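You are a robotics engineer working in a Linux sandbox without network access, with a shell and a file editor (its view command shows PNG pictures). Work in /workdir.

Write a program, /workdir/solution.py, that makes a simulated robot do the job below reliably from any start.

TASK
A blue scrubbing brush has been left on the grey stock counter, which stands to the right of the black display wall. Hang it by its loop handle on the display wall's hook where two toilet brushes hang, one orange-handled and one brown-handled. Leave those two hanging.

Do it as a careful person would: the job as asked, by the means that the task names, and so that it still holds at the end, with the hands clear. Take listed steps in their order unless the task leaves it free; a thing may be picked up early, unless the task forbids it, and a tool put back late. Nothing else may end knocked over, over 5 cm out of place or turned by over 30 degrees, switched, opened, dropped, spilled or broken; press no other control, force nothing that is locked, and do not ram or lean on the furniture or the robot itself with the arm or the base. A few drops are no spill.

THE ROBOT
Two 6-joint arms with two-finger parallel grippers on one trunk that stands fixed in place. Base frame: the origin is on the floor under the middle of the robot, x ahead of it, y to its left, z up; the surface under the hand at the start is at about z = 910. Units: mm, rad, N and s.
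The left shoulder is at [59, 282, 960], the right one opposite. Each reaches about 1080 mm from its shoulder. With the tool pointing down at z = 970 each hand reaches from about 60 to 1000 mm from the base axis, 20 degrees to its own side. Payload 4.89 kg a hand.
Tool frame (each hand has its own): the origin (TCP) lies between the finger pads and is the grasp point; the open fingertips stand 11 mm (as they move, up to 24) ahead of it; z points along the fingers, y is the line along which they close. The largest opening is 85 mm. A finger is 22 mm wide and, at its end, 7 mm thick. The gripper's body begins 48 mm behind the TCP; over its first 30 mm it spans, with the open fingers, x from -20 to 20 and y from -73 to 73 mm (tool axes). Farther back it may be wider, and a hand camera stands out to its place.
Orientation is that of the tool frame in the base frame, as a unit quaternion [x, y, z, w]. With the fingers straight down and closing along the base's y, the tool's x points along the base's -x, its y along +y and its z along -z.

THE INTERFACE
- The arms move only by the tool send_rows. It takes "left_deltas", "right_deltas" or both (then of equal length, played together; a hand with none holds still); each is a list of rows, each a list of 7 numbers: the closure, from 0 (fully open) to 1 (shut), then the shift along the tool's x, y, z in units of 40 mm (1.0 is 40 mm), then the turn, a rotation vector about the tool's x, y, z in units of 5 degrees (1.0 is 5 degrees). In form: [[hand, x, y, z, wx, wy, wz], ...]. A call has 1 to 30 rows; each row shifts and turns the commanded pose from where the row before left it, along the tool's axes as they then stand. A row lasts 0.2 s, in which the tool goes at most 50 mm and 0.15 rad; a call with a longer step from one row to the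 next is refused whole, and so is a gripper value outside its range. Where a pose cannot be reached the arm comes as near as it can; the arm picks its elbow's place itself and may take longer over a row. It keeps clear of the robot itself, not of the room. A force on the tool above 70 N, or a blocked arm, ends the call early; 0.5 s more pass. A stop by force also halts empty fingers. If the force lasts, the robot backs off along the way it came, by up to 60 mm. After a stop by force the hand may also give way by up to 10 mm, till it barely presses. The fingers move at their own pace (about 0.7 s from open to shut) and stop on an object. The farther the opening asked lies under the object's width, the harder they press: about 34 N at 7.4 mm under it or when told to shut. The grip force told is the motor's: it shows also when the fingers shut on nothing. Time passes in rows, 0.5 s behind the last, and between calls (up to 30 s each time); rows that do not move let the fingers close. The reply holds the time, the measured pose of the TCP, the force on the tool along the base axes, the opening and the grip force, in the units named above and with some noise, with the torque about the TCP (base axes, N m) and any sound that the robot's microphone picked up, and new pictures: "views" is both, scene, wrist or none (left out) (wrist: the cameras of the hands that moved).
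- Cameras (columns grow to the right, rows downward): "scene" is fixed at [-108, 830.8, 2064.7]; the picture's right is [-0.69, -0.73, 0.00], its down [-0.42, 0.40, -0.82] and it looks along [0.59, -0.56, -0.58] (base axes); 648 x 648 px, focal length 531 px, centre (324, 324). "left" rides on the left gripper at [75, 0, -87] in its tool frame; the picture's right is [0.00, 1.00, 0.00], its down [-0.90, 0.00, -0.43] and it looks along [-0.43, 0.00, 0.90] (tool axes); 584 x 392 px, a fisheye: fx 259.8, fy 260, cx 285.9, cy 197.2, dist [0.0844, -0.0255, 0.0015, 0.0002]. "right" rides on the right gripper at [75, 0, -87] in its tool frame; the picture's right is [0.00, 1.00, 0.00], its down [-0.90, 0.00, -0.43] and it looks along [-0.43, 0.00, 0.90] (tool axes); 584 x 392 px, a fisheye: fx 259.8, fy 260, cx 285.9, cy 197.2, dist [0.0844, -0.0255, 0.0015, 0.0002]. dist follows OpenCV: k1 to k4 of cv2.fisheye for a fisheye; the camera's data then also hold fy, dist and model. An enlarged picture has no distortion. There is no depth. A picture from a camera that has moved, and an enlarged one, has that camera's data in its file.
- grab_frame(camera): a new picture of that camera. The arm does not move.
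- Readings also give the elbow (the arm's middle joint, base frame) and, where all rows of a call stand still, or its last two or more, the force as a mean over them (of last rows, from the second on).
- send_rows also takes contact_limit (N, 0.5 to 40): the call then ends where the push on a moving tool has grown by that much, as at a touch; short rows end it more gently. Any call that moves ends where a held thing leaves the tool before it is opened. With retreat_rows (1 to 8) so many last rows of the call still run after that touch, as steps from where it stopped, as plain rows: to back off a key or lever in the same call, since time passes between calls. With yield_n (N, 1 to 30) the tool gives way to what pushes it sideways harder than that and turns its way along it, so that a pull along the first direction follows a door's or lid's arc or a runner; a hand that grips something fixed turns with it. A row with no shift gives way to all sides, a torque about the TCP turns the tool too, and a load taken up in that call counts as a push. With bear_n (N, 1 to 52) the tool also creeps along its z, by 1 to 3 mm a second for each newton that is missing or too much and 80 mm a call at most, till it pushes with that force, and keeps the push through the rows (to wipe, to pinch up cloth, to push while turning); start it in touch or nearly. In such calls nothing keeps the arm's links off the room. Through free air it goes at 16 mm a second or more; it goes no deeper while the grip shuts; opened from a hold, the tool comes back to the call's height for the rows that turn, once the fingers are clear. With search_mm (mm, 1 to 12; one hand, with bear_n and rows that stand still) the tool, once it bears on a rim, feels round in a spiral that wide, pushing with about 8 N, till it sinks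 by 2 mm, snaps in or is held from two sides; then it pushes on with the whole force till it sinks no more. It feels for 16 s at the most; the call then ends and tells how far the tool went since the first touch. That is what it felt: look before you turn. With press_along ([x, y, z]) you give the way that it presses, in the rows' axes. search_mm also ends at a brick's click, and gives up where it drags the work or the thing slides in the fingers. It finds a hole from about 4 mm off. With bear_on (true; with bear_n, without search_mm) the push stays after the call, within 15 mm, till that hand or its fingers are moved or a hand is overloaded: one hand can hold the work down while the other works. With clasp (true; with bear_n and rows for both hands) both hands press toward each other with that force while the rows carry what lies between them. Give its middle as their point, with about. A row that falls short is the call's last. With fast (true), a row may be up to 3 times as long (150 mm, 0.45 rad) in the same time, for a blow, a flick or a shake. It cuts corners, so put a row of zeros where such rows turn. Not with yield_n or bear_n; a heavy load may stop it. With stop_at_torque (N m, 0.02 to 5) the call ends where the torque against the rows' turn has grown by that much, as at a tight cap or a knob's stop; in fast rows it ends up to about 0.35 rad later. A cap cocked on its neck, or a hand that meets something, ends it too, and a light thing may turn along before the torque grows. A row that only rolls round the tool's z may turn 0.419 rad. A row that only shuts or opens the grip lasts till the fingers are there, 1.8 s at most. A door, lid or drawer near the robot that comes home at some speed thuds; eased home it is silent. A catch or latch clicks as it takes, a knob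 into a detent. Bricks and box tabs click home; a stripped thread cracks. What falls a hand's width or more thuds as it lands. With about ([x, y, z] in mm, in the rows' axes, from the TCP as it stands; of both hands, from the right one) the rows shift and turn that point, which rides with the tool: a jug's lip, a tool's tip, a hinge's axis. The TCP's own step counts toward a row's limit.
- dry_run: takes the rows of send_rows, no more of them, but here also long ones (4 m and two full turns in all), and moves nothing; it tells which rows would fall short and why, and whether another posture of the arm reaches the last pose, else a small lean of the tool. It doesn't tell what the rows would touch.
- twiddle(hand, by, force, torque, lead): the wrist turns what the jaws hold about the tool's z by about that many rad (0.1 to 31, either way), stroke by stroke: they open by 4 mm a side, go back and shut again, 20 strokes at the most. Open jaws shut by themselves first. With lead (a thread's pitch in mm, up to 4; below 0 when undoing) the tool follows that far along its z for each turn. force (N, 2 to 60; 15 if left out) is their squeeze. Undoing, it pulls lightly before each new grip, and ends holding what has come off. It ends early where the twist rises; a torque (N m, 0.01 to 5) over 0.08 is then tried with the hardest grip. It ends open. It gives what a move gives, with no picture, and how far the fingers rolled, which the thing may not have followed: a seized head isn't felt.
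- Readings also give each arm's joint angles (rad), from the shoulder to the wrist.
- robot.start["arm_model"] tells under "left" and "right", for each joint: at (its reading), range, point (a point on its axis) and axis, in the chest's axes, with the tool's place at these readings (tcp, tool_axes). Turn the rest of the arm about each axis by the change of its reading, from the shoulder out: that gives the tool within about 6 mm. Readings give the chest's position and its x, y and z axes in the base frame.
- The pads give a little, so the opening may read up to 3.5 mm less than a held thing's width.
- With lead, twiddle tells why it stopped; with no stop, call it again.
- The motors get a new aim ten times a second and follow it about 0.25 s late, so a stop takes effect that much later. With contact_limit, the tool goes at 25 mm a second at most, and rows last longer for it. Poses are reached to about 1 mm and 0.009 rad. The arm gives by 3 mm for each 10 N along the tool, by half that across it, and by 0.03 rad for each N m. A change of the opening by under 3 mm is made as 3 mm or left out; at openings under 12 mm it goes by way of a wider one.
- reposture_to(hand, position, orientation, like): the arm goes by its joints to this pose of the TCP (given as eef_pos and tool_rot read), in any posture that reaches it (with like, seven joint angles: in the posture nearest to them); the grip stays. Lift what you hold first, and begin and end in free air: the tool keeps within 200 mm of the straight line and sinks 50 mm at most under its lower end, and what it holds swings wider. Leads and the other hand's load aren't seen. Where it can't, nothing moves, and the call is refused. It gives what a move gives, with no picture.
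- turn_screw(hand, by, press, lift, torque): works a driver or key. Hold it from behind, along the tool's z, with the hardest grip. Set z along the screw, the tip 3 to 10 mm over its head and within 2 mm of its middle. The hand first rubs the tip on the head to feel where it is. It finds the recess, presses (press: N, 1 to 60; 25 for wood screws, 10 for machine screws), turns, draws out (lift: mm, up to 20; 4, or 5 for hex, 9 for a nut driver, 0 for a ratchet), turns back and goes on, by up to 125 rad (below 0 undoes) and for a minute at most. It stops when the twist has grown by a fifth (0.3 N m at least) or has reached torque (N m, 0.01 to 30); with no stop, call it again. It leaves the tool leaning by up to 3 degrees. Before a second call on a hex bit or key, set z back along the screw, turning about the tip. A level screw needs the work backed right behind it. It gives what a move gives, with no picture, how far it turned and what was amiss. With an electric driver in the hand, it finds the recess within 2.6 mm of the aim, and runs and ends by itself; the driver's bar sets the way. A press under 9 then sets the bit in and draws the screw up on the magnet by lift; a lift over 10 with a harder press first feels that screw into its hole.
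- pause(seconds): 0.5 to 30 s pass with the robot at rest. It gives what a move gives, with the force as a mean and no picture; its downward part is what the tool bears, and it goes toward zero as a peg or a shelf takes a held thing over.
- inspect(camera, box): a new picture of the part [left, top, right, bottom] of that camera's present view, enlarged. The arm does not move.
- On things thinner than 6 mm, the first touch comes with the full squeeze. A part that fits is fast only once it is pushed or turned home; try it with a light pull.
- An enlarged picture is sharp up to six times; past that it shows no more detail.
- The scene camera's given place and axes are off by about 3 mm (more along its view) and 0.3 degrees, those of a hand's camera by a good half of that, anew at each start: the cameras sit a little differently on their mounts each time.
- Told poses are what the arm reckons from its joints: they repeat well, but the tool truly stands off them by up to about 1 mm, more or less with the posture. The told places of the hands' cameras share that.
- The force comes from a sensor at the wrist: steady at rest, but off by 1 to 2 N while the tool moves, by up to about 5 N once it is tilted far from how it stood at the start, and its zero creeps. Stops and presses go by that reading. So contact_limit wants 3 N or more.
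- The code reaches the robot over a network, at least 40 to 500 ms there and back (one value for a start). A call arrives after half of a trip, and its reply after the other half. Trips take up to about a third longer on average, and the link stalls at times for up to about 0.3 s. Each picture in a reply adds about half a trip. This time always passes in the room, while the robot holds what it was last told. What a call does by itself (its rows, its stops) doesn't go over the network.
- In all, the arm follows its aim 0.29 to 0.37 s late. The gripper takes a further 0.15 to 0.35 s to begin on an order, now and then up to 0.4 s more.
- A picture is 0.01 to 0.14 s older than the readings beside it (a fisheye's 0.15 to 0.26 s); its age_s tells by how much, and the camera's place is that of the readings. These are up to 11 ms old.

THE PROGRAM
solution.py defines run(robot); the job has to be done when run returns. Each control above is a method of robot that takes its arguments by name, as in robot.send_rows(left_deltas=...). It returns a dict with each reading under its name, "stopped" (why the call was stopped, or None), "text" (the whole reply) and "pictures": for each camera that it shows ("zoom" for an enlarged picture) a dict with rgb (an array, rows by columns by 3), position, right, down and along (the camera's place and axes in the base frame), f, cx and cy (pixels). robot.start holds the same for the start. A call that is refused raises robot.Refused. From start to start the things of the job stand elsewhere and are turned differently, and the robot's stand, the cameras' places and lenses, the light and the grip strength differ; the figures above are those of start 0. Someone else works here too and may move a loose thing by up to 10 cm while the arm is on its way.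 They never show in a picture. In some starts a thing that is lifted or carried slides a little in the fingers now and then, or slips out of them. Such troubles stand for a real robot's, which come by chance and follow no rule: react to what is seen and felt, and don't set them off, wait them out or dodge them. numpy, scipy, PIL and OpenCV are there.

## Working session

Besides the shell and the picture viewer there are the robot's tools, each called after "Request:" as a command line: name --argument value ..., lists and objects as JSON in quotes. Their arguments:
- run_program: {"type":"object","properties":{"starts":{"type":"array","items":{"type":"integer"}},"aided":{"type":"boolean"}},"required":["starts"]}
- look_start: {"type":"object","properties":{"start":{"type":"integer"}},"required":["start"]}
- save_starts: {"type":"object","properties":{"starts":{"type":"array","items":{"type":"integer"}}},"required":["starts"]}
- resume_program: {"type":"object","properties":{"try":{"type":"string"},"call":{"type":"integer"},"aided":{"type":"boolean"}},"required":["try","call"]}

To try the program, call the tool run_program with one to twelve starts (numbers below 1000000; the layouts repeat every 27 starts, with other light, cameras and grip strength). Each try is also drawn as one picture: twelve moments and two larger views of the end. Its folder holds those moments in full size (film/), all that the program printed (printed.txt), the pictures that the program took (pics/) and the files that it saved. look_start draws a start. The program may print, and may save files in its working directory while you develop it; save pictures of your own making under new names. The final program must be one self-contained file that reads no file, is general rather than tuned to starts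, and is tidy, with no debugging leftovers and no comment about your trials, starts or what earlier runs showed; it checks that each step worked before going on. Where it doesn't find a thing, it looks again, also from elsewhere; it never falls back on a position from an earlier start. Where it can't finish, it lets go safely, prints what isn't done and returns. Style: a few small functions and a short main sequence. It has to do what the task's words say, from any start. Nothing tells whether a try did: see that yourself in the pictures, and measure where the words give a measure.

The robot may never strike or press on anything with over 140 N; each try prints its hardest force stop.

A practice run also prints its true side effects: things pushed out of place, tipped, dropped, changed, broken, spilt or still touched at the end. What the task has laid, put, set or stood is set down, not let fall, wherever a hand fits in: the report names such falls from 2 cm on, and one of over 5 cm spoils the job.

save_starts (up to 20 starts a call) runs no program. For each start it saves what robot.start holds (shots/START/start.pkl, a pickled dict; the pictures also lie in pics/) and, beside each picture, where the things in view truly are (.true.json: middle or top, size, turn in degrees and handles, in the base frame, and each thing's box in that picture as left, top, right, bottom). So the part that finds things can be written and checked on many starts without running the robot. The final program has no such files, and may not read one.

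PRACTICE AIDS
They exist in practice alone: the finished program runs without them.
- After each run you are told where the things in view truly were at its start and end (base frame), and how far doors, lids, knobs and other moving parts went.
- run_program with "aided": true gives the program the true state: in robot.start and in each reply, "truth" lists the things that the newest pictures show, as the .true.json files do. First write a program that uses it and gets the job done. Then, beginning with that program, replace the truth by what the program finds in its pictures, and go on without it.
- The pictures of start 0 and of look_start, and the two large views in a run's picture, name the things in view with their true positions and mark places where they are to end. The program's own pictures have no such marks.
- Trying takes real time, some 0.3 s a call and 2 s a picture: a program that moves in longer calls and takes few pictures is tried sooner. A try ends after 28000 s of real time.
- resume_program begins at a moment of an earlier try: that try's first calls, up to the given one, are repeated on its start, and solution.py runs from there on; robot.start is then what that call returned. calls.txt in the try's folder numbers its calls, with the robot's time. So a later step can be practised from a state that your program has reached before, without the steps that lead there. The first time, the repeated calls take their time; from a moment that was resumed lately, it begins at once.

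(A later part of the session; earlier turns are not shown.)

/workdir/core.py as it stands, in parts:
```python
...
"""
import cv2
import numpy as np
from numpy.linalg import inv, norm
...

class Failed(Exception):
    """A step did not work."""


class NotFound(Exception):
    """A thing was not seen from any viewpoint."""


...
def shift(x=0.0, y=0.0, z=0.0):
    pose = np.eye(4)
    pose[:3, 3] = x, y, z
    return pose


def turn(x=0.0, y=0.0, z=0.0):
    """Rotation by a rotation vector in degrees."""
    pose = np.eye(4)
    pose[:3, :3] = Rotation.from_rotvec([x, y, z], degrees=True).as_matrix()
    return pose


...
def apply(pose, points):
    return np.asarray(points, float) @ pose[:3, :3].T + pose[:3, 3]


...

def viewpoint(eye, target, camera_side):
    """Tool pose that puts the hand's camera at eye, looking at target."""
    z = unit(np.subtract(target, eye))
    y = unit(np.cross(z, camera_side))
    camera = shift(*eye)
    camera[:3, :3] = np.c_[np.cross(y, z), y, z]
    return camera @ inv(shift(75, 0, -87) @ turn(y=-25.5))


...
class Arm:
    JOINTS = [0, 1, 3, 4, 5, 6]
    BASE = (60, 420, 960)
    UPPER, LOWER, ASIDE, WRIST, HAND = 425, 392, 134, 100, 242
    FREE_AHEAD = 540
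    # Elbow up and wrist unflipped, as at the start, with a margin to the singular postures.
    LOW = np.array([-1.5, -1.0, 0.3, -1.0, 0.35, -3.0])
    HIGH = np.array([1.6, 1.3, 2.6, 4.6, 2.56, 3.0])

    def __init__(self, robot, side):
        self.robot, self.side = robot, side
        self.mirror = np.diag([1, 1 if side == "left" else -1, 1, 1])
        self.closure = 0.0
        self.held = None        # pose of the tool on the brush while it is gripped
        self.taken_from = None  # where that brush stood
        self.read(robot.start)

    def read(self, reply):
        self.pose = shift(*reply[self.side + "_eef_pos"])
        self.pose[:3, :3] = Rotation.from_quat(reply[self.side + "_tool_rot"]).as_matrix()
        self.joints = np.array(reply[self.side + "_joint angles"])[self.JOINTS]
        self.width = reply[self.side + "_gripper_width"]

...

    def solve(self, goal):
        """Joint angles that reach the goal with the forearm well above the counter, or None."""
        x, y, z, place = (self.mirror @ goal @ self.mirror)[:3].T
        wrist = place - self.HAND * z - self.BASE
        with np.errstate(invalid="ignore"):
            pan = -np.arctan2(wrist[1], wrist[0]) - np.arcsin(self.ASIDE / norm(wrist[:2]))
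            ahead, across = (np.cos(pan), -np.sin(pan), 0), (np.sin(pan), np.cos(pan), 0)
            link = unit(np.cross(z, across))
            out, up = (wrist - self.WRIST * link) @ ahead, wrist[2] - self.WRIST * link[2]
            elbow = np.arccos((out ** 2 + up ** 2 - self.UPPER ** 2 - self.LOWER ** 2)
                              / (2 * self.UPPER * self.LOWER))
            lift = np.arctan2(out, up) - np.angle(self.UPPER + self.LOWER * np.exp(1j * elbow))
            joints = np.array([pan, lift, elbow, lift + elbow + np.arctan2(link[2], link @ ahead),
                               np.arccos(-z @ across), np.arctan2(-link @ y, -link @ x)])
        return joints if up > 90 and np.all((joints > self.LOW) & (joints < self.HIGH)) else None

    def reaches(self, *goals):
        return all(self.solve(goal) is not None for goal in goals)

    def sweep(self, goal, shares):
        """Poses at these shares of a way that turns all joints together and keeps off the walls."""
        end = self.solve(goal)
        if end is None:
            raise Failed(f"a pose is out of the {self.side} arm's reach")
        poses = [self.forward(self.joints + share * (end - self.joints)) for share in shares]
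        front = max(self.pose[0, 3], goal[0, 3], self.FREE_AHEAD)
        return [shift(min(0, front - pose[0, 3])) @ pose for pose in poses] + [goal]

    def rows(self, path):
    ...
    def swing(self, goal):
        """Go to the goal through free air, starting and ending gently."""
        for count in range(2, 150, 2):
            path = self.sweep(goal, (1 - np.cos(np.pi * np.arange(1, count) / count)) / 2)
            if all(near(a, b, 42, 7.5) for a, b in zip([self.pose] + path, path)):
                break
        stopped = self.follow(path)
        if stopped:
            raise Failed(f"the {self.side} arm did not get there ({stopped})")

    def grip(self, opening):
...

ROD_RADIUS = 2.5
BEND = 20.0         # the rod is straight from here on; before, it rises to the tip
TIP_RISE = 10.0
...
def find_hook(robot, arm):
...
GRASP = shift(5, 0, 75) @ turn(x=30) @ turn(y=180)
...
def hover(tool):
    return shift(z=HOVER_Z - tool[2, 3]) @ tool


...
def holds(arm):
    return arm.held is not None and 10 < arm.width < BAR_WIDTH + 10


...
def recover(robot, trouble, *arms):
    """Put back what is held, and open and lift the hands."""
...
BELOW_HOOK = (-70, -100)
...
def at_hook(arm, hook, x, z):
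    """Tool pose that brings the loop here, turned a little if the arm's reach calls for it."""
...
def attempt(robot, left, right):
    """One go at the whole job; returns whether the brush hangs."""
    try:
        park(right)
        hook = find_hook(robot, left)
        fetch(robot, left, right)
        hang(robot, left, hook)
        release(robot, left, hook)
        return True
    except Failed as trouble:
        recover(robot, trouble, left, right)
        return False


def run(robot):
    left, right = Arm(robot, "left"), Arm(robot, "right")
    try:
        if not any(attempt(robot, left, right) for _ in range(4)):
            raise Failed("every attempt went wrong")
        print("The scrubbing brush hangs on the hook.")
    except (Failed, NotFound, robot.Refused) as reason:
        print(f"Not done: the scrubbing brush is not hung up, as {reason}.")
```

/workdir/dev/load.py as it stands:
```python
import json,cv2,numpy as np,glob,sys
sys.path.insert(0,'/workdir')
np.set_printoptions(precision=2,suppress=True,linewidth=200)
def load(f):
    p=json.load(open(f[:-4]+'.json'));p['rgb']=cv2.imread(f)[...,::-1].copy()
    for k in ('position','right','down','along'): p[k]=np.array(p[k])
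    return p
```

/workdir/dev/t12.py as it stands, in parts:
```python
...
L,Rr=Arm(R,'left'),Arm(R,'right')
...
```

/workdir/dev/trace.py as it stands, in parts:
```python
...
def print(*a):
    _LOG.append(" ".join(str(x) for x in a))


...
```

```bash
cd /workdir; cut -c1-210 runs/017_start31/log.txt | sed -n 18,140p
```

```text
bare_spots 85 [array([ 447.4, -108.8,  910. ]), array([ 447.4, -136.8,  910. ])]
  #17 t=40.9 left n=24 [400.3, 440.4, 1258.5] F [0.8, -0.9, -0.8] w 85.3 0.0  
plan_moves 1009 left<[ 0.  0. 75.] [180.   0. 180.]> <[ 447.4 -108.8  910. ] [  0.   0. -20.]>
  #20 t=50.3 left n=30 [431.8, -213.7, 1096.9] F [0.7, -0.9, 0.0] w 60.5 0.1  
  #21 t=51.5 left n=2 [426.2, -219.9, 1094.1] F [-0.1, -0.3, -0.4] w 60.5 0.0  
  truth [427.0, -218.0, 952.0] 11.0 0 [[417.0, -219.0, 985.0]]
look_closely 1.00 <[ 424.9 -220.3  909.6] [ 0.   0.1 10.8]>
  #23 t=55.5 left n=4 [425.1, -220.9, 1028.9] F [0.3, -0.4, -0.6] w 60.5 0.1  
  truth [427.0, -218.0, 952.0] 11.0 0 [[417.0, -219.0, 985.0]]
look_closely 1.00 <[ 424.9 -219.8  909.3] [ 0.   0.1 10.8]>
  #25 t=58.7 left n=3 [424.8, -219.9, 984.7] F [0.3, -0.4, 0.4] w 60.5 0.0  
  truth [427.0, -218.0, 952.0] 11.0 0 [[417.0, -219.0, 985.0]]
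look_closely 0.98 <[ 425.  -219.6  908.8] [-0.   0.1 10.8]>
  #27 t=61.2 left n=2 [424.8, -219.9, 984.9] F [0.0, -0.5, 0.3] w 25.6 39.0  
  #28 t=62.9 left n=10 [424.1, -219.2, 1034.8] F [0.3, 0.1, -0.6] w 0.0 27.6 STOP stopped in row 5 (left hand): the held thing left the tool; the commanded pose is now the measured one 
Trouble: the brush did not come up.
  #29 t=64.7 left n=2 [424.1, -219.2, 1035.0] F [0.3, 0.3, -0.8] w 36.0 0.0  
  #30 t=67.2 left n=8 [424.1, -219.2, 1079.3] F [0.2, -0.8, -0.1] w 36.0 0.1  
  #31 t=68.2 left n=1 [424.1, -218.8, 1095.6] F [0.6, 0.0, -0.9] w 36.0 0.1  
  #32 t=69.5 right n=2 [400.1, -439.8, 1259.7] F [0.2, -0.5, 0.0] w 85.3 0.1  
  #33 t=71.9 left n=8 [465.9, -105.0, 1235.7] F [1.3, -0.8, 0.3] w 36.0 0.0  
  truth [427.0, -220.0, 952.0] 11.0 0 [[417.0, -221.0, 985.0]]
spot_brush <[ 425.1 -223.   909.9] [-0.  -0.  10.6]>
  #35 t=74.7 left n=2 [466.4, -104.5, 1235.7] F [0.2, -0.3, -1.1] w 36.0 0.1  
  truth [427.0, -220.0, 952.0] 11.0 0 [[417.0, -221.0, 985.0]]
bare_spots 63 [array([ 421. , -136.1,  910. ]), array([ 421. , -108.1,  910. ])]
  #37 t=80.7 left n=24 [397.3, 440.2, 1259.3] F [0.7, -1.3, -0.7] w 36.0 0.0  
plan_moves 1002 right<[ 0.  0. 75.] [180.   0. 180.]> <[ 421.  -108.1  910. ] [ 0.  0. 20.]>
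  #40 t=86.3 right n=12 [424.5, -223.5, 1095.1] F [0.1, -0.6, 0.1] w 60.5 0.1  
  truth [427.0, -220.0, 952.0] 11.0 0 [[417.0, -221.0, 985.0]]
look_closely 1.00 <[ 425.2 -221.1  910.5] [-0.  -0.  10.6]>
  #42 t=90.2 right n=4 [426.0, -220.6, 1030.1] F [0.1, -0.1, -0.3] w 60.5 0.1  
  truth [427.0, -220.0, 952.0] 11.0 0 [[417.0, -221.0, 985.0]]
look_closely 1.00 <[ 424.6 -221.1  911.3] [-0.   0.  10.5]>
  #44 t=93.4 right n=3 [424.1, -221.2, 986.2] F [0.1, -0.2, -0.3] w 60.1 0.0  
  truth [427.0, -220.0, 952.0] 11.0 0 [[417.0, -221.0, 985.0]]
look_closely 1.00 <[ 424.7 -220.7  911.7] [-0.  -0.  10.5]>
  #46 t=96.0 right n=2 [424.1, -221.2, 986.4] F [0.1, -0.2, 0.3] w 25.6 38.6  
  #47 t=98.8 right n=10 [423.5, -221.3, 1095.9] F [0.3, -0.4, -1.6] w 25.6 39.0  
  truth [426.0, -221.0, 1057.0] 11.0 0 [[417.0, -223.0, 1090.0]]
check_grip [ 6.4  2.1 -2.6 29.5 -0.4 -0.3] seat [ 371.6 -231.5 1074.3]
  #49 t=102.5 right n=4 [419.9, -107.5, 1094.8] F [0.4, -0.4, -1.4] w 25.6 39.1  
  truth [423.0, -106.0, 1056.0] 20.0 1 [[414.0, -110.0, 1089.0]]
  #51 t=105.5 right n=5 [418.9, -108.6, 1046.3] F [0.2, 0.3, -0.1] w 0.0 31.3 STOP stopped in row 3 (right hand): the held thing left the tool; the commanded pose is now the measured one 
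Trouble: the counter was not felt under the brush.
  #52 t=106.7 left n=2 [397.4, 440.1, 1259.4] F [0.6, -1.5, 0.2] w 36.0 0.1  
  #53 t=108.6 right n=2 [418.9, -108.6, 1046.3] F [0.4, 0.1, 0.0] w 36.0 0.0  
  #54 t=111.0 right n=8 [418.6, -108.6, 1091.0] F [0.3, 0.0, -0.6] w 36.0 0.0  
  #55 t=112.1 right n=1 [418.6, -108.8, 1094.6] F [0.5, 0.1, -0.4] w 36.0 0.0  
  #56 t=116.2 right n=16 [400.0, -440.0, 1260.7] F [0.5, -0.2, -0.5] w 36.0 0.2  
  #57 t=121.8 left n=24 [465.3, -105.0, 1234.7] F [1.5, -0.4, 0.5] w 36.0 0.0  
  truth [431.0, -112.0, 952.0] 7.0 0 [[422.0, -114.0, 985.0]]
spot_brush <[ 429.  -115.6  910.1] [-0.   0.   7.1]>
  #60 t=125.9 left n=8 [434.1, -114.1, 1095.0] F [0.0, -0.9, -1.0] w 60.1 0.2  
  truth [431.0, -112.0, 952.0] 7.0 0 [[422.0, -114.0, 985.0]]
look_closely 1.00 <[ 429.4 -114.9  910.1] [-0.1  0.   6.8]>
  #62 t=130.2 left n=4 [437.0, -135.5, 1024.1] F [0.1, -0.6, -0.9] w 60.1 0.0  
  truth [453.0, -66.0, 952.0] 8.0 0 [[444.0, -67.0, 985.0]]
look_closely 0.98 <[451.8 -67.8 909.4] [-0.   0.   8.6]>
Trouble: the brush is no longer where it was.
  #64 t=132.0 left n=2 [437.1, -135.5, 1024.1] F [0.1, -0.6, -0.6] w 60.1 0.1  
  #65 t=134.5 left n=8 [439.8, -158.0, 1062.4] F [0.4, -0.6, -0.6] w 60.1 0.1  
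  #66 t=135.7 left n=2 [439.8, -158.1, 1094.8] F [0.3, -0.7, -0.7] w 60.1 0.0  
  #67 t=137.0 right n=2 [400.3, -439.9, 1260.5] F [0.2, 0.2, -0.1] w 36.0 0.1  
  #68 t=139.4 left n=8 [465.7, -104.6, 1237.2] F [0.9, 0.4, 0.4] w 60.1 0.1  
  truth [453.0, -66.0, 952.0] 8.0 0 [[444.0, -67.0, 985.0]]
spot_brush <[451.7 -69.  910.1] [0.  0.  8.6]>
  #71 t=143.7 left n=8 [456.4, -68.1, 1094.9] F [0.1, -1.0, -0.7] w 60.1 0.0  
  truth [453.0, -66.0, 952.0] 8.0 0 [[444.0, -67.0, 985.0]]
look_closely 1.00 <[452.  -68.  909.9] [-0.   0.   8.1]>
  #73 t=148.0 left n=4 [460.7, -89.4, 1023.6] F [0.3, -0.9, -0.3] w 60.1 0.1  
  truth [453.0, -66.0, 952.0] 8.0 0 [[444.0, -67.0, 985.0]]
look_closely 1.00 <[451.6 -67.6 909.2] [-0.   0.   8.3]>
  #75 t=151.4 left n=3 [455.9, -66.8, 983.8] F [0.5, -0.6, -0.7] w 60.1 0.1  
  truth [453.0, -66.0, 952.0] 8.0 0 [[444.0, -67.0, 985.0]]
look_closely 0.97 <[451.9 -67.2 908.7] [-0.   0.1  8.4]>
  #77 t=154.0 left n=2 [456.3, -67.1, 984.2] F [0.4, -2.2, 1.9] w 25.2 38.5  
  #78 t=156.9 left n=10 [456.3, -66.9, 1094.2] F [0.4, -1.2, -2.2] w 25.2 38.9  
  truth [454.0, -68.0, 1062.0] 8.0 0 [[445.0, -69.0, 1095.0]]
check_grip [ 0.5  0.8 -1.6 -2.   0.6  0. ] seat [ 398.6  -75.8 1073.1]
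  #80 t=159.8 left n=30 [531.6, 11.1, 1153.0] F [-0.2, -0.7, -1.0] w 0.0 29.3 STOP stopped in row 9 (left hand): the held thing left the tool; the commanded pose is now the measured one 
Trouble: the left arm did not get there (stopped in row 9 (left hand): the held thing left the tool; the commanded pose is now the measured one).
  #81 t=161.7 left n=2 [531.3, 11.3, 1153.2] F [-0.4, -1.6, -1.0] w 36.0 0.0  ['heard: thud, thud']
  #82 t=162.9 right n=2 [400.3, -440.0, 1260.5] F [0.3, -0.1, -0.2] w 36.0 0.1  
  truth [344.0, 212.0, 26.0] 67.0 106 [[312.0, 216.0, 16.0]]
  #84 t=170.2 left n=30 [540.6, 296.4, 1431.0] F [1.0, -3.1, 1.7] w 36.0 0.0  
  #85 t=174.6 left n=18 [445.5, 423.9, 1505.6] F [3.0, -2.9, 2.0] w 36.0 0.0  
  truth [344.0, 212.0, 26.0] 67.0 106 [[312.0, 216.0, 16.0]]
find_toilet_brush [ 635.36  603.18 1653.93]
  #87 t=177.4 left n=8 [443.1, 535.8, 1568.9] F [3.9, -3.1, 3.4] w 36.0 0.1  
  truth [344.0, 212.0, 26.0] 67.0 106 [[312.0, 216.0, 16.0]]
  #90 t=180.5 left n=8 [433.9, 502.4, 1627.6] F [2.2, -2.5, 2.8] w 36.0 0.1  
  truth [344.0, 212.0, 26.0] 67.0 106 [[312.0, 216.0, 16.0]]
fit_hook 0.69 <[ 451.4  598.7 1658. ] [0. 0. 0.]>
  #93 t=188.7 left n=30 [540.1, 2.0, 1320.1] F [0.9, -0.6, 0.3] w 36.0 0.1  
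  #94 t=192.3 left n=14 [466.0, -106.0, 1238.9] F [1.4, 0.0, -0.4] w 36.0 0.1  
  truth [344.0, 212.0, 26.0] 67.0 106 [[312.0, 216.0, 16.0]]
spot_brush None
  truth [344.0, 212.0, 26.0] 67.0 106 [[312.0, 216.0, 16.0]]
spot_brush None
  #97 t=200.5 left n=6 [405.5, 45.6, 1236.3] F [0.6, -0.1, 0.0] w 36.0 0.0  
  truth [344.0, 212.0, 26.0] 67.0 106 [[312.0, 216.0, 16.0]]
spot_brush None
  truth [344.0, 212.0, 26.0] 67.0 106 [[312.0, 216.0, 16.0]]
spot_brush None
  #100 t=209.9 left n=8 [585.8, -4.9, 1234.4] F [0.1, -0.5, -0.4] w 36.0 0.0  
  truth [344.0, 212.0, 26.0] 67.0 106 [[312.0, 216.0, 16.0]]
spot_brush None
  truth [344.0, 212.0, 26.0] 67.0 106 [[312.0, 216.0, 16.0]]
spot_brush None
  #103 t=221.8 left n=12 [395.8, -204.7, 1237.3] F [0.5, 0.4, -0.3] w 36.0 0.0  
  truth [344.0, 212.0, 26.0] 67.0 106 [[312.0, 216.0, 16.0]]
spot_brush None
  truth [344.0, 212.0, 26.0] 67.0 106 [[312.0, 216.0, 16.0]]
spot_brush None
Not done: the scrubbing brush is not hung up, as it is not to be seen on the counter.
```

View /workdir/runs/017_start31/film.png

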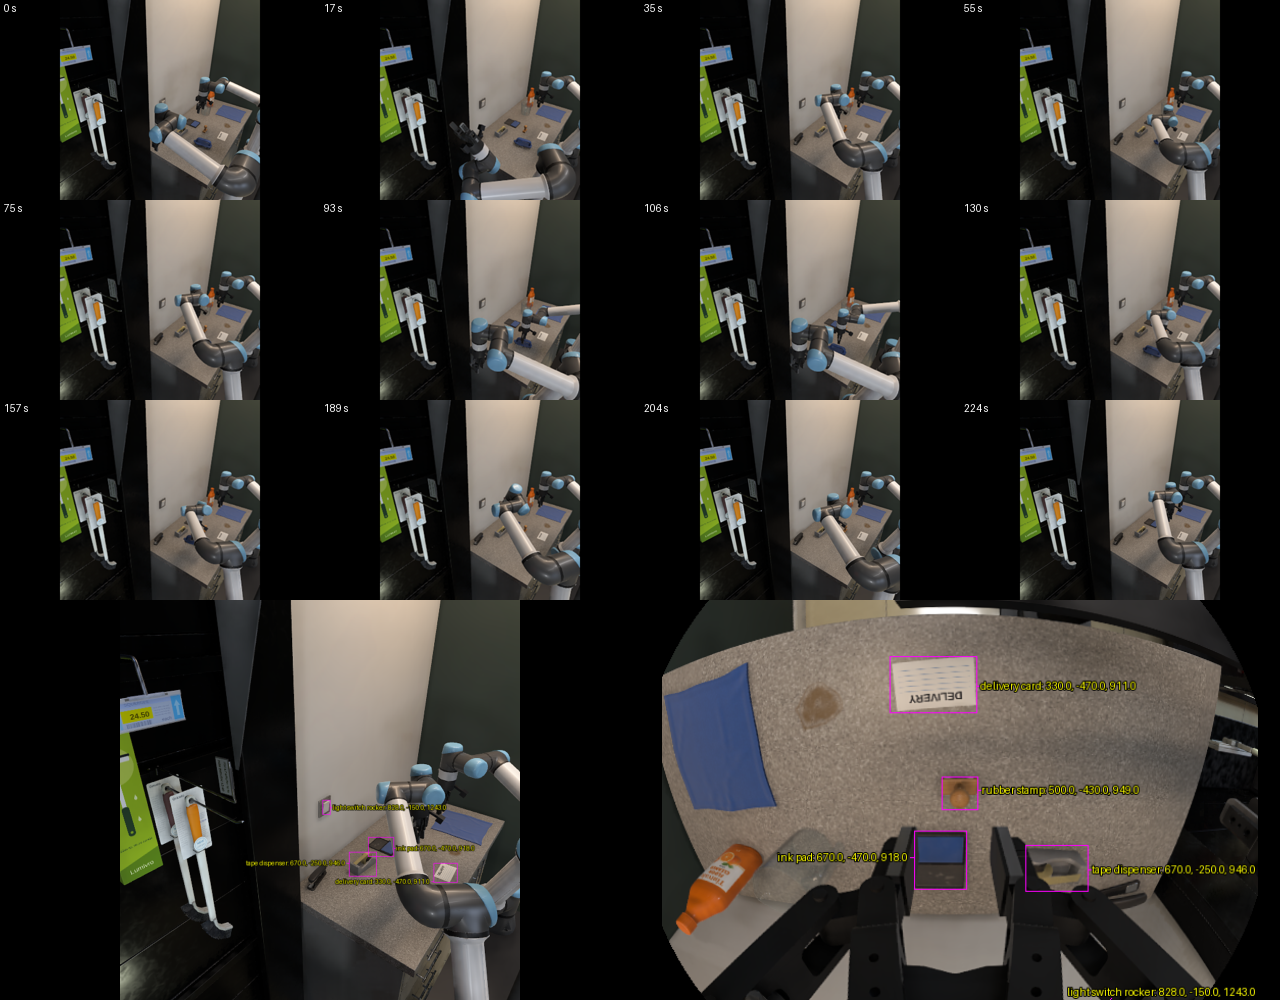

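```bash
cd /workdir; cut -c1-230 runs/017_start34/log.txt | sed -n 14,100p
```

```text
  truth [461.0, -93.0, 952.0] -27.0 0 [[453.0, -89.0, 985.0]]
spot_brush <[459.2 -97.5 910.5] [ -0.   -0.  -26.6]>
  #16 t=35.6 left n=10 [464.0, -100.2, 1095.3] F [1.2, 1.2, -1.4] w 60.4 0.1  
  truth [461.0, -93.0, 952.0] -27.0 0 [[453.0, -89.0, 985.0]]
look_closely 1.00 <[458.5 -96.7 910.7] [ -0.1  -0.  -27.1]>
  #18 t=39.9 left n=4 [452.2, -118.2, 1024.2] F [1.5, 1.0, -1.8] w 60.4 0.1  
  truth [461.0, -93.0, 952.0] -27.0 0 [[453.0, -89.0, 985.0]]
look_closely 1.00 <[458.5 -96.2 910.5] [ -0.1   0.  -27. ]>
  #20 t=43.0 left n=3 [463.5, -97.9, 985.3] F [1.1, 1.1, -0.9] w 60.4 0.1  
  truth [461.0, -93.0, 952.0] -27.0 0 [[453.0, -89.0, 985.0]]
look_closely 1.00 <[458.3 -95.9 910.4] [ -0.2   0.  -27.1]>
  #22 t=45.5 left n=2 [463.4, -98.1, 985.7] F [1.2, 0.9, -0.2] w 25.6 41.5  
  #23 t=48.3 left n=10 [463.5, -98.9, 1095.1] F [1.1, 1.7, -2.9] w 25.6 41.8  
  truth [460.0, -96.0, 1061.0] -27.0 0 [[452.0, -92.0, 1094.0]]
check_grip [-0.1  1.3 -1.2 -1.5  0.2 -0.2] seat [ 410.5  -72.8 1074.5]
  #25 t=51.6 left n=30 [539.9, 33.5, 1191.3] F [1.2, 1.4, -1.1] w 0.0 31.4 STOP stopped in row 11 (left hand): the held thing left the tool; the commanded pose is now the measured one ['heard: thud']
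Trouble: the left arm did not get there (stopped in row 11 (left hand): the held thing left the tool; the commanded pose is now the measured one).
  #26 t=53.4 left n=2 [539.9, 33.3, 1191.0] F [0.4, 1.1, -1.2] w 36.0 0.1  
  #27 t=54.6 right n=2 [400.2, -439.7, 1259.9] F [-0.3, 0.2, 0.0] w 85.2 0.0  
  truth [738.0, 15.0, 936.0] 178.0 106 [[748.0, 46.0, 926.0]]
  #29 t=61.9 left n=30 [539.6, 276.2, 1413.4] F [1.0, 2.5, -1.4] w 36.0 0.1  
  #30 t=67.1 left n=22 [443.9, 424.4, 1506.1] F [3.8, 2.5, -2.5] w 36.0 0.1  
  truth [738.0, 15.0, 936.0] 178.0 106 [[748.0, 46.0, 926.0]]
find_toilet_brush [ 681.45  599.51 1652.8 ]
  #32 t=69.8 left n=8 [488.8, 532.3, 1567.0] F [4.1, 0.6, -1.6] w 36.0 0.0  
  truth [738.0, 15.0, 936.0] 178.0 106 [[748.0, 46.0, 926.0]]
  #35 t=72.8 left n=8 [480.4, 497.9, 1626.7] F [4.1, 3.3, -2.7] w 36.0 0.3  
  truth [738.0, 15.0, 936.0] 178.0 106 [[748.0, 46.0, 926.0]]
fit_hook 0.78 <[ 500.5  598.7 1656.9] [0. 0. 0.]>
  #38 t=81.0 left n=30 [538.7, -8.1, 1313.5] F [-2.0, 0.7, -0.1] w 36.0 0.1  
  #39 t=84.5 left n=14 [464.8, -104.6, 1237.0] F [-0.7, 0.0, 0.6] w 36.0 0.0  
  truth [738.0, 15.0, 936.0] 178.0 106 [[748.0, 46.0, 926.0]]
spot_brush None
  truth [738.0, 15.0, 936.0] 178.0 106 [[748.0, 46.0, 926.0]]
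spot_brush <[731.9 -30.6 946.5] [106.8  -3.5 178.1]>
  #42 t=93.1 left n=2 [466.2, -104.9, 1236.0] F [-0.1, 0.0, 0.3] w 36.0 0.0  
  truth [738.0, 15.0, 936.0] 178.0 106 [[748.0, 46.0, 926.0]]
bare_spots 49 [array([ 448.4, -136.9,  910. ]), array([ 448.4, -248.9,  910. ])]
  #44 t=99.2 left n=24 [399.7, 440.0, 1261.7] F [0.8, -0.6, 0.6] w 36.0 0.1  
plan_moves 83 left<[-8.  17.  75.7] [90. -0. -0.]> <[ 448.4 -136.9  921. ] [ 25.   0. -80.]>
  #47 t=107.2 left n=24 [716.5, 81.2, 1116.0] F [-0.5, -1.1, 1.1] w 36.0 0.1 STOP stopped in row 22 (left hand): the arm was blocked; the commanded pose is now the measured one ['hardest press of base, trunk or arm so far: 83 N']
Trouble: the left arm did not get there (stopped in row 22 (left hand): the arm was blocked; the commanded pose is now the measured one).
  #48 t=108.4 left n=2 [716.5, 81.5, 1116.2] F [-0.7, -1.1, 0.9] w 36.0 0.1  ['hardest press of base, trunk or arm so far: 83 N']
  #49 t=109.6 right n=2 [401.4, -440.2, 1259.0] F [0.0, 0.2, -0.2] w 85.2 0.0  ['hardest press of base, trunk or arm so far: 83 N']
  #50 t=113.2 left n=14 [464.9, -105.3, 1235.6] F [-0.3, -0.7, 0.6] w 36.0 0.2  ['hardest press of base, trunk or arm so far: 83 N']
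  truth [738.0, 15.0, 936.0] 178.0 106 [[748.0, 46.0, 926.0]]
spot_brush None
  truth [738.0, 15.0, 936.0] 178.0 106 [[748.0, 46.0, 926.0]]
spot_brush <[731.4 -30.1 947.2] [106.7  -3.6 178.1]>
  #53 t=122.1 left n=2 [466.3, -104.5, 1235.5] F [-0.5, -1.0, 0.9] w 36.0 0.0  ['hardest press of base, trunk or arm so far: 83 N']
  truth [738.0, 15.0, 936.0] 178.0 106 [[748.0, 46.0, 926.0]]
bare_spots 49 [array([ 448.9, -137. ,  910. ]), array([ 448.9, -109. ,  910. ])]
  #55 t=128.1 left n=24 [401.5, 440.5, 1259.9] F [0.0, -0.4, -0.5] w 36.0 0.0  ['hardest press of base, trunk or arm so far: 83 N']
plan_moves 82 left<[-8.  17.  75.7] [90. -0. -0.]> <[ 448.9 -137.   921. ] [ 25.   0. -80.]>
  #58 t=134.3 left n=24 [722.2, 138.6, 1146.7] F [-5.3, 0.3, 2.9] w 36.0 0.0 STOP stopped in row 20 (left hand): the force on the tool passed its limit at 84 N (the readings are from after the stop); the commanded pose is now the 
Trouble: the left arm did not get there (stopped in row 20 (left hand): the force on the tool passed its limit at 84 N (the readings are from after the stop); the commanded pose is now the measured one).
  #59 t=135.5 left n=2 [722.0, 138.3, 1146.8] F [-5.5, 0.2, 2.8] w 36.0 0.1  ['hardest press of base, trunk or arm so far: 83 N', 'stops so far: 2, the hardest at 84 N']
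  #60 t=136.7 right n=2 [401.0, -440.1, 1259.2] F [-0.2, 0.5, -0.3] w 85.2 0.0  ['hardest press of base, trunk or arm so far: 83 N', 'stops so far: 2, the hardest at 84 N']
  #61 t=140.4 left n=14 [465.6, -102.6, 1237.6] F [0.6, -0.7, -0.3] w 36.0 0.1  ['hardest press of base, trunk or arm so far: 83 N', 'stops so far: 2, the hardest at 84 N']
  truth [738.0, 15.0, 936.0] 178.0 106 [[748.0, 46.0, 926.0]]
spot_brush None
  truth [738.0, 15.0, 936.0] 178.0 106 [[748.0, 46.0, 926.0]]
spot_brush <[730.9 -29.6 947.6] [106.2  -3.5 178.2]>
  #64 t=149.5 left n=2 [465.9, -104.6, 1236.1] F [0.5, -0.3, 0.4] w 36.0 0.0  ['hardest press of base, trunk or arm so far: 83 N', 'stops so far: 2, the hardest at 84 N']
  truth [738.0, 15.0, 936.0] 178.0 106 [[748.0, 46.0, 926.0]]
bare_spots 48 [array([ 448.3, -135.9,  910. ]), array([ 448.3, -247.9,  910. ])]
  #66 t=155.5 left n=24 [400.2, 440.1, 1261.0] F [0.5, -0.4, -1.0] w 36.0 0.0  ['hardest press of base, trunk or arm so far: 83 N', 'stops so far: 2, the hardest at 84 N']
plan_moves 76 left<[-8.  17.  75.7] [90. -0. -0.]> <[ 448.3 -135.9  921. ] [ 25.   0. -80.]>
  #69 t=161.9 left n=24 [725.4, 111.0, 1135.3] F [-6.9, -0.9, 0.9] w 36.0 0.1 STOP stopped in row 21 (left hand): the force on the tool passed its limit at 78 N (the readings are from after the stop); the commanded pose is now the
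Trouble: the left arm did not get there (stopped in row 21 (left hand): the force on the tool passed its limit at 78 N (the readings are from after the stop); the commanded pose is now the measured one).
  #70 t=163.1 left n=2 [725.0, 111.3, 1135.9] F [-7.6, -1.2, 0.4] w 36.0 0.1  ['hardest press of base, trunk or arm so far: 83 N', 'stops so far: 3, the hardest at 84 N']
  #71 t=164.3 right n=2 [401.0, -440.1, 1259.1] F [-0.4, 0.1, 0.0] w 85.2 0.1  ['hardest press of base, trunk or arm so far: 83 N', 'stops so far: 3, the hardest at 84 N']
  #72 t=167.9 left n=14 [466.2, -101.3, 1238.2] F [0.9, -0.1, -0.1] w 36.0 0.1  ['hardest press of base, trunk or arm so far: 83 N', 'stops so far: 3, the hardest at 84 N']
  truth [738.0, 15.0, 936.0] 178.0 106 [[748.0, 46.0, 926.0]]
spot_brush None
  truth [738.0, 15.0, 936.0] 178.0 106 [[748.0, 46.0, 926.0]]
spot_brush <[731.4 -29.7 947.7] [106.5  -3.6 178.3]>
  #75 t=177.4 left n=2 [465.9, -104.2, 1236.0] F [0.0, -1.1, 0.1] w 36.0 0.0  ['hardest press of base, trunk or arm so far: 83 N', 'stops so far: 3, the hardest at 84 N']
  truth [738.0, 15.0, 936.0] 178.0 106 [[748.0, 46.0, 926.0]]
bare_spots 49 [array([ 449. , -136.4,  910. ]), array([ 421. , -192.4,  910. ])]
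  #77 t=183.3 left n=24 [399.2, 439.3, 1259.9] F [-0.2, -0.9, -0.2] w 36.0 0.1  ['hardest press of base, trunk or arm so far: 83 N', 'stops so far: 3, the hardest at 84 N']
plan_moves 82 left<[-8.  17.  75.7] [90. -0. -0.]> <[ 449.  -136.4  921. ] [ 25.   0. -80.]>
  #80 t=189.6 left n=24 [721.3, 141.4, 1148.3] F [-6.0, 0.1, -0.4] w 36.0 0.1 STOP stopped in row 20 (left hand): the force on the tool passed its limit at 72 N (the readings are from after the stop); the commanded pose is now the
Trouble: the left arm did not get there (stopped in row 20 (left hand): the force on the tool passed its limit at 72 N (the readings are from after the stop); the commanded pose is now the measured one).
  #81 t=190.8 left n=2 [721.2, 141.9, 1148.6] F [-3.6, -0.5, -0.8] w 36.0 0.2  ['hardest press of base, trunk or arm so far: 83 N', 'stops so far: 4, the hardest at 84 N']
  #82 t=191.9 right n=2 [401.1, -440.3, 1259.1] F [0.1, 0.1, -0.2] w 85.2 0.0  ['hardest press of base, trunk or arm so far: 83 N', 'stops so far: 4, the hardest at 84 N']
  #83 t=195.5 left n=14 [465.3, -103.4, 1237.8] F [-0.3, 0.0, 0.8] w 36.0 0.1  ['hardest press of base, trunk or arm so far: 83 N', 'stops so far: 4, the hardest at 84 N']
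```

View /workdir/runs/017_start34/film.png

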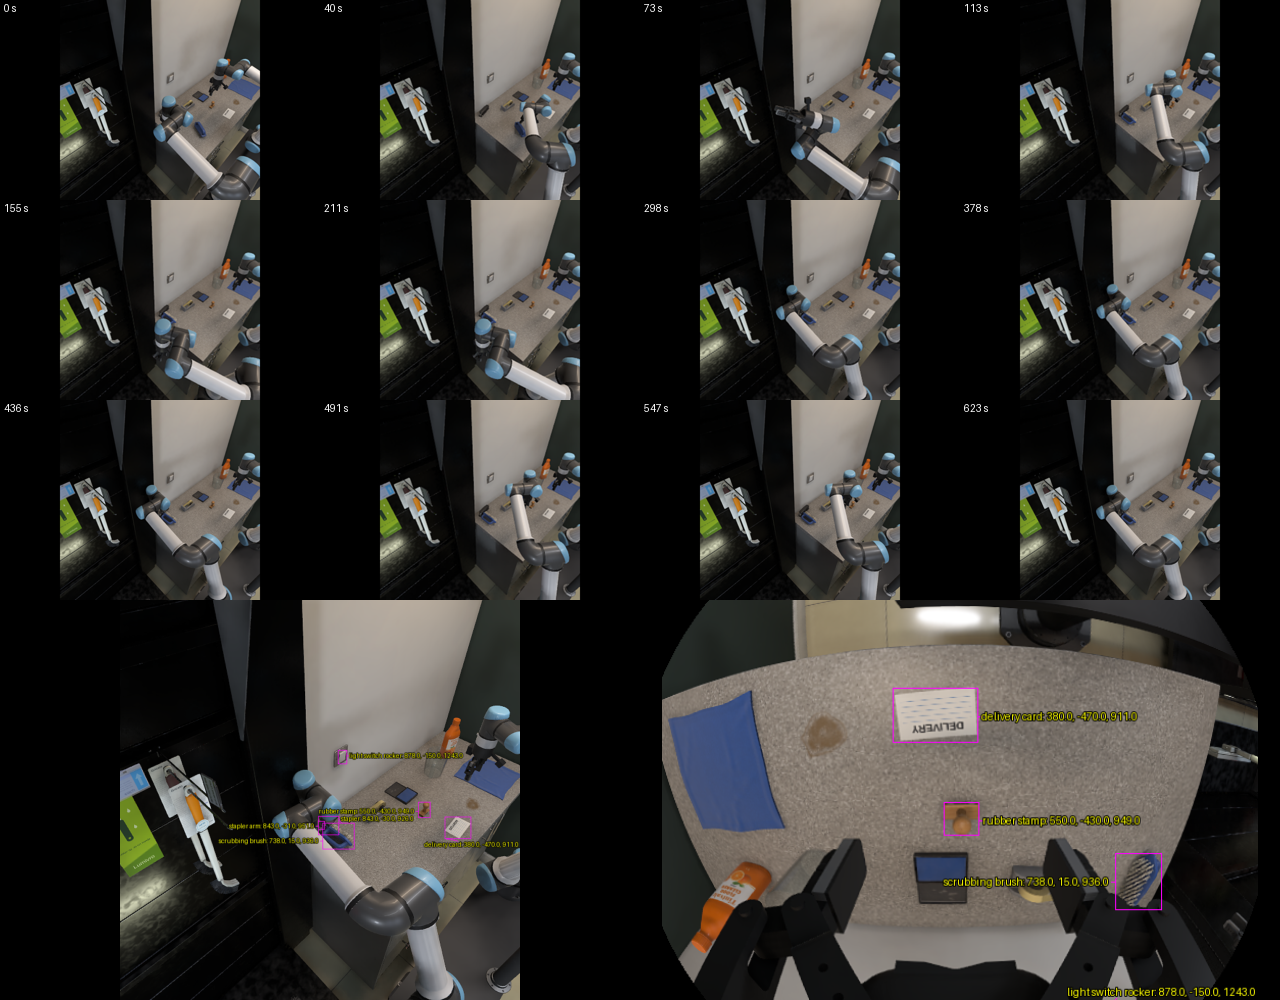

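```bash
cd /workdir; for f in runs/*/log.txt runs/*/printed.txt; do python - "$f" <<'E'
import sys,re
f=sys.argv[1]; L=open(f).read().split('\n')
if f.endswith('printed.txt') and not any('truth' in l for l in L): sys.exit()
for i,l in enumerate(L):
    if 'left the tool' in l and l.strip().startswith('#'):
        b=[x for x in L[:i] if 'truth' in x][-1:]; a=[x for x in L[i:] if 'truth' in x][:1]
        print(f.split('/')[1], l[:62].strip(),'|',b and b[0].split('[[')[0].strip(),'->',a and a[0].split('[[')[0].strip())
E
done; cat shots/2/pics/*scene.true.json | python -c "
import json,sys
for t in json.load(sys.stdin): print(t)" | cut -c1-250
```

```text
009_start2 #36 t=89.8 right n=10 [532.7, -222.1, 1034.6] F [-0.5, -0.2, | truth [533.0, -220.0, 952.0] 40.0 0 -> truth [533.0, -221.0, 952.0] 40.0 0
009_start2 #56 t=141.8 right n=5 [471.3, -175.3, 1018.4] F [0.1, -0.8, | truth [534.0, -222.0, 1062.0] 40.0 0 -> truth [468.0, -171.0, 952.0] -50.0 0
009_start4 #40 t=107.5 left n=10 [448.8, -117.9, 1087.1] F [-0.3, 0.5, | truth [446.0, -116.0, 952.0] -19.0 0 -> truth [416.0, -17.0, 936.0] 6.0 106
014_start4 #30 t=192.8 right n=5 [441.0, -61.8, 1051.2] F [0.0, -0.4, 0 | truth [416.0, -17.0, 1090.0] 5.0 106 -> truth [403.0, -9.0, 952.0] 15.0 0
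016_start31 #46 t=98.2 left n=10 [450.9, -110.0, 1050.9] F [-0.6, -0.8, | truth [448.0, -107.0, 952.0] -20.0 0 -> []
017_start2 #63 t=143.4 left n=10 [476.0, -102.1, 1062.1] F [1.1, -0.5, | truth [474.0, -108.0, 952.0] 101.0 0 -> truth [465.0, -111.0, 952.0] 114.0 0
017_start28 #23 t=46.9 left n=10 [456.4, -75.1, 1083.3] F [0.9, -0.4, -0 | truth [455.0, -71.0, 952.0] -67.0 0 -> truth [501.0, -34.0, 936.0] -57.0 106
017_start28 #40 t=84.0 left n=13 [526.0, -8.9, 1030.4] F [-0.7, 0.0, -1. | truth [501.0, -34.0, 936.0] -57.0 106 -> truth [510.0, -30.0, 936.0] -73.0 106
017_start31 #28 t=62.9 left n=10 [424.1, -219.2, 1034.8] F [0.3, 0.1, -0 | truth [427.0, -218.0, 952.0] 11.0 0 -> truth [427.0, -220.0, 952.0] 11.0 0
017_start31 #51 t=105.5 right n=5 [418.9, -108.6, 1046.3] F [0.2, 0.3, - | truth [423.0, -106.0, 1056.0] 20.0 1 -> truth [431.0, -112.0, 952.0] 7.0 0
017_start31 #80 t=159.8 left n=30 [531.6, 11.1, 1153.0] F [-0.2, -0.7, - | truth [454.0, -68.0, 1062.0] 8.0 0 -> truth [344.0, 212.0, 26.0] 67.0 106
017_start34 #25 t=51.6 left n=30 [539.9, 33.5, 1191.3] F [1.2, 1.4, -1.1 | truth [460.0, -96.0, 1061.0] -27.0 0 -> truth [738.0, 15.0, 936.0] 178.0 106
017_start37 #23 t=50.8 left n=10 [344.6, -24.2, 1039.2] F [0.0, 0.6, -0. | truth [345.0, -19.0, 952.0] -80.0 0 -> truth [344.0, -18.0, 952.0] -81.0 0
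017_start56 #27 t=54.3 right n=10 [552.0, -288.7, 1059.8] F [0.2, -0.6, | truth [551.0, -286.0, 952.0] 38.0 0 -> truth [564.0, -319.0, 952.0] 64.0 0
time_s
things
```

```bash
cd /workdir; cat > dev/t20.py <<'E'
import sys; sys.path.insert(0,'/workdir/dev')
from t12 import *
hook=shift(452,599,1657); L.held=GRASP
for x,y,yaw in [(455,-71,-67),(337,-56,-40),(461,-93,-27),(448,-108,-20),(452,-68,8),(476,-108,100),(345,-19,-80),(360,-152,-166),(395,-259,123),(420,-108,40),(504,-108,120)]:
    t=shift(x,y,910)@turn(z=yaw)@GRASP
    top=max(z for z in range(0,600,10) if L.reaches(shift(z=z)@t))
    L.pose=hover(t); L.joints=L.solve(L.pose)
    P=L.sweep(at_hook(L,hook,*BELOW_HOOK),[.1,.2,.3,.4,.6])
    print(x,y,yaw,'top',top,[tuple(p[:3,3].round().astype(int).tolist()) for p in P])
E
python dev/t20.py; python - <<'E'
import json,glob
for f in glob.glob('/workdir/shots/2/pics/*scene.true.json'):
    for t in json.load(open(f))['things']: print(t['name'],t.get('centre'),t.get('size'))
E
```

```text
455 -71 -67 top 410 [(510, -12, 1144), (540, 60, 1193), (540, 136, 1240), (540, 214, 1286), (540, 364, 1371), (382, 561, 1508)]
337 -56 -40 top 380 [(407, -13, 1136), (462, 46, 1178), (505, 113, 1222), (533, 186, 1266), (540, 338, 1353), (382, 561, 1508)]
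461 -93 -27 top 270 [(523, -31, 1144), (540, 42, 1193), (540, 121, 1241), (540, 203, 1288), (540, 360, 1376), (382, 561, 1508)]
448 -108 -20 top 240 [(515, -46, 1144), (540, 27, 1193), (540, 107, 1242), (540, 191, 1289), (540, 353, 1378), (382, 561, 1508)]
452 -68 8 top 220 [(515, -9, 1139), (540, 58, 1184), (540, 131, 1231), (540, 209, 1278), (540, 362, 1368), (382, 561, 1508)]
476 -108 100 top 230 [(530, -38, 1132), (540, 34, 1171), (540, 111, 1214), (540, 191, 1259), (540, 349, 1352), (382, 561, 1508)]
345 -19 -80 top 500 [(405, 22, 1138), (454, 77, 1181), (492, 141, 1225), (516, 209, 1268), (521, 349, 1354), (382, 561, 1508)]
360 -152 -166 top 490 [(429, -94, 1137), (490, -23, 1181), (535, 56, 1225), (540, 141, 1269), (540, 312, 1356), (382, 561, 1508)]
395 -259 123 top 250 [(473, -183, 1138), (540, -100, 1182), (540, -7, 1228), (540, 91, 1274), (540, 289, 1365), (382, 561, 1508)]
420 -108 40 top 180 [(492, -48, 1136), (540, 20, 1180), (540, 96, 1227), (540, 178, 1274), (540, 342, 1367), (382, 561, 1508)]
504 -108 120 top 260 [(540, -36, 1132), (540, 38, 1171), (540, 115, 1213), (540, 195, 1257), (540, 352, 1349), (382, 561, 1508)]
scrubbing brush [551.0, -286.0, 952.0] [163.0, 63.0, 84.0]
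brush hook None [5.0, 305.0]
rubber stamp [550.0, -430.0, 949.0] [62.0, 32.0, 78.0]
tape dispenser [720.0, -250.0, 946.0] [150.0, 58.0, 72.0]
light switch rocker [878.0, -150.0, 1243.0] None
delivery card [380.0, -470.0, 911.0] [127.0, 76.0, 2.0]
orange-handled curved toilet brush [680.0, 596.0, 1440.0] [90.0, 27.0, 467.0]
ink pad [720.0, -470.0, 918.0] [110.0, 144.0, 16.0]
brown-handled curved toilet brush [777.0, 597.0, 1440.0] [90.0, 26.0, 467.0]
```

```bash
cd /workdir; cp core.py dev/core_v17.py; python - <<'E'
s=open('core.py').read()
s=s.replace('''class Failed(Exception):
    """A step did not work."""


class NotFound(Exception):
    """A thing was not seen from any viewpoint."""
''','''class Failed(Exception):
    """A step did not work and may be tried again."""


class Stuck(Exception):
    """Trying again would not help."""
''')
s=s.replace("NotFound","Stuck")
s=s.replace('''    FREE_AHEAD = 540
''','')
s=s.replace('''        self.closure = 0.0
''','''        self.closure = 0.0
        self.wall = 750.0       # how far ahead the room ends
''')
s=s.replace('''    def solve(self, goal):
        """Joint angles that reach the goal with the forearm well above the counter, or None."""
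''','''    def room_ahead(self, pose):
        """Gap between the wall and the fingers, the camera or the wrist."""
        return self.wall - 55 - apply(pose, [(0, 0, 0), CAMERA, (0, 0, -self.HAND)])[:, 0].max()

    def solve(self, goal):
        """Joint angles that reach the goal clear of the counter and the wall, or None."""
''')
s=s.replace('''        return joints if up > 90 and np.all((joints > self.LOW) & (joints < self.HIGH)) else None
''','''        clear = up > 90 and self.room_ahead(goal) > 0
        return joints if clear and np.all((joints > self.LOW) & (joints < self.HIGH)) else None
''')
s=s.replace('''        front = max(self.pose[0, 3], goal[0, 3], self.FREE_AHEAD)
        return [shift(min(0, front - pose[0, 3])) @ pose for pose in poses] + [goal]
''','''        ends = [min(self.room_ahead(pose), 130) for pose in (self.pose, goal)]
        margins = np.interp(shares, (0, 0.3, 0.7, 1), (ends[0], 130, 130, ends[1]))
        return [shift(min(0, self.room_ahead(pose) - margin)) @ pose
                for pose, margin in zip(poses, margins)] + [goal]
''')
s=s.replace("keeps off the walls","keeps off the wall")
s=s.replace('''def viewpoint(eye''','''CAMERA = (75, 0, -87)   # place of a hand's camera in the tool frame


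def viewpoint(eye''')
s=s.replace("inv(shift(75, 0, -87) @ turn(y=-25.5))","inv(shift(*CAMERA) @ turn(y=-25.5))")
s=s.replace('''        if stopped:
            raise Failed(f"the {self.side} arm did not get there ({stopped})")
''','''        if stopped and self.held is not None and not holds(self):
            raise Failed("the brush slipped out of the fingers")
        if stopped:
            raise Stuck(f"the {self.side} arm did not get through ({stopped})")
''')
s=s.replace('''ROD_RADIUS = 2.5
''','''ROD_RADIUS, ROD_LENGTH = 2.5, 305.0
''')
s=s.replace('''        hook = find_hook(robot, left)
''','''        hook = find_hook(robot, left)
        left.wall = right.wall = hook[0, 3] + ROD_LENGTH
''')
open('core.py','w').write(s)
E
sed -i 's/L.held=GRASP$/L.held=GRASP; L.wall=757+dx; F.wall=2000/' dev/t18.py; python dev/t18.py | sed 's/np.float64//g'; grep -n "^4[5-7]\b" runs/017_start34/calls.txt | cut -c1-300
```

```text
-50 -50 [(2.47), (2.5), (2.53), None] n 63 gap 44 xmax 714 zmin 1021 wave 2.34 bad 0 reach 100
-50 0 [(2.45), (2.46), (2.47), (2.49)] n 65 gap 26 xmax 679 zmin 1021 wave 2.09 bad 0 reach 100
-50 50 [(2.26), (2.24), (2.22), (2.18)] n 67 gap 30 xmax 680 zmin 1021 wave 2.09 bad 0 reach 100
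-50 100 [(2.07), (2.02), (1.94), (1.82)] n 70 gap 14 xmax 716 zmin 1021 wave 2.09 bad 0 reach 100
0 -50 [(2.46), (2.49), (2.51), (2.55)] n 59 gap 54 xmax 690 zmin 1021 wave 2.39 bad 0 reach 100
0 0 [(2.46), (2.47), (2.48), (2.5)] n 65 gap 47 xmax 682 zmin 1021 wave 2.13 bad 0 reach 100
0 50 [(2.31), (2.3), (2.29), (2.27)] n 72 gap 27 xmax 680 zmin 1021 wave 2.09 bad 0 reach 100
0 100 [(2.15), (2.12), (2.08), (2.03)] n 74 gap 31 xmax 680 zmin 1021 wave 2.09 bad 0 reach 100
50 -50 [(2.46), (2.48), (2.5), (2.52)] n 61 gap 56 xmax 697 zmin 1021 wave 2.42 bad 0 reach 100
50 0 [(2.47), (2.48), (2.49), (2.5)] n 64 gap 55 xmax 680 zmin 1021 wave 2.23 bad 0 reach 100
50 50 [(2.34), (2.34), (2.33), (2.33)] n 57 gap 45 xmax 692 zmin 1021 wave 2.10 bad 0 reach 100
50 100 [(2.21), (2.19), (2.17), (2.14)] n 78 gap 45 xmax 693 zmin 1021 wave 2.09 bad 0 reach 100
100 -50 [(2.46), (2.47), (2.49), (2.51)] n 48 gap 69 xmax 679 zmin 1021 wave 2.44 bad 0 reach 100
100 0 [(2.48), (2.48), (2.49), (2.5)] n 57 gap 68 xmax 678 zmin 1021 wave 2.28 bad 0 reach 100
100 50 [(2.36), (2.36), (2.36), (2.36)] n 64 gap 57 xmax 680 zmin 1021 wave 2.12 bad 0 reach 100
100 100 [(2.25), (2.24), (2.22), (2.21)] n 64 gap 56 xmax 678 zmin 1021 wave 2.09 bad 0 reach 100
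45:45 100.5 s dry_run
46:46 100.7 s dry_run
47:47 107.2 s send_rows
```

```bash
cd /workdir; python - <<'E'
s=open('core.py').read()
s=s.replace('''        if stopped and self.held is not None and not holds(self):
            raise Failed("the brush slipped out of the fingers")
        if stopped:
            raise Stuck(f"the {self.side} arm did not get through ({stopped})")
''','''        if stopped and ("force" in stopped or "blocked" in stopped):
            raise Stuck(f"something is in the {self.side} arm's way")
        if stopped:
            raise Failed(f"the {self.side} arm did not get there ({stopped})")
''')
s=s.replace('''    except (Failed, Stuck, robot.Refused) as reason:
        print(f"Not done: the scrubbing brush is not hung up, as {reason}.")
''','''    except (Stuck, Failed, robot.Refused) as trouble:
        with suppress(Stuck, Failed, robot.Refused):
            recover(robot, trouble, left, right)
        print("Not done: the scrubbing brush does not hang on the hook.")
''')
s=s.replace('raise Failed("every attempt went wrong")','raise Stuck("every attempt went wrong")')
s=s.replace('raise Stuck("it is not to be seen on the counter")','raise Stuck("the scrubbing brush is not to be seen on the counter")')
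s=s.replace('''import cv2
''','''from contextlib import suppress

import cv2
''',1)
open('core.py','w').write(s)
E
cat core.py dev/trace.py > solution.py; python -c "import solution"
```

```text
(no output)
```

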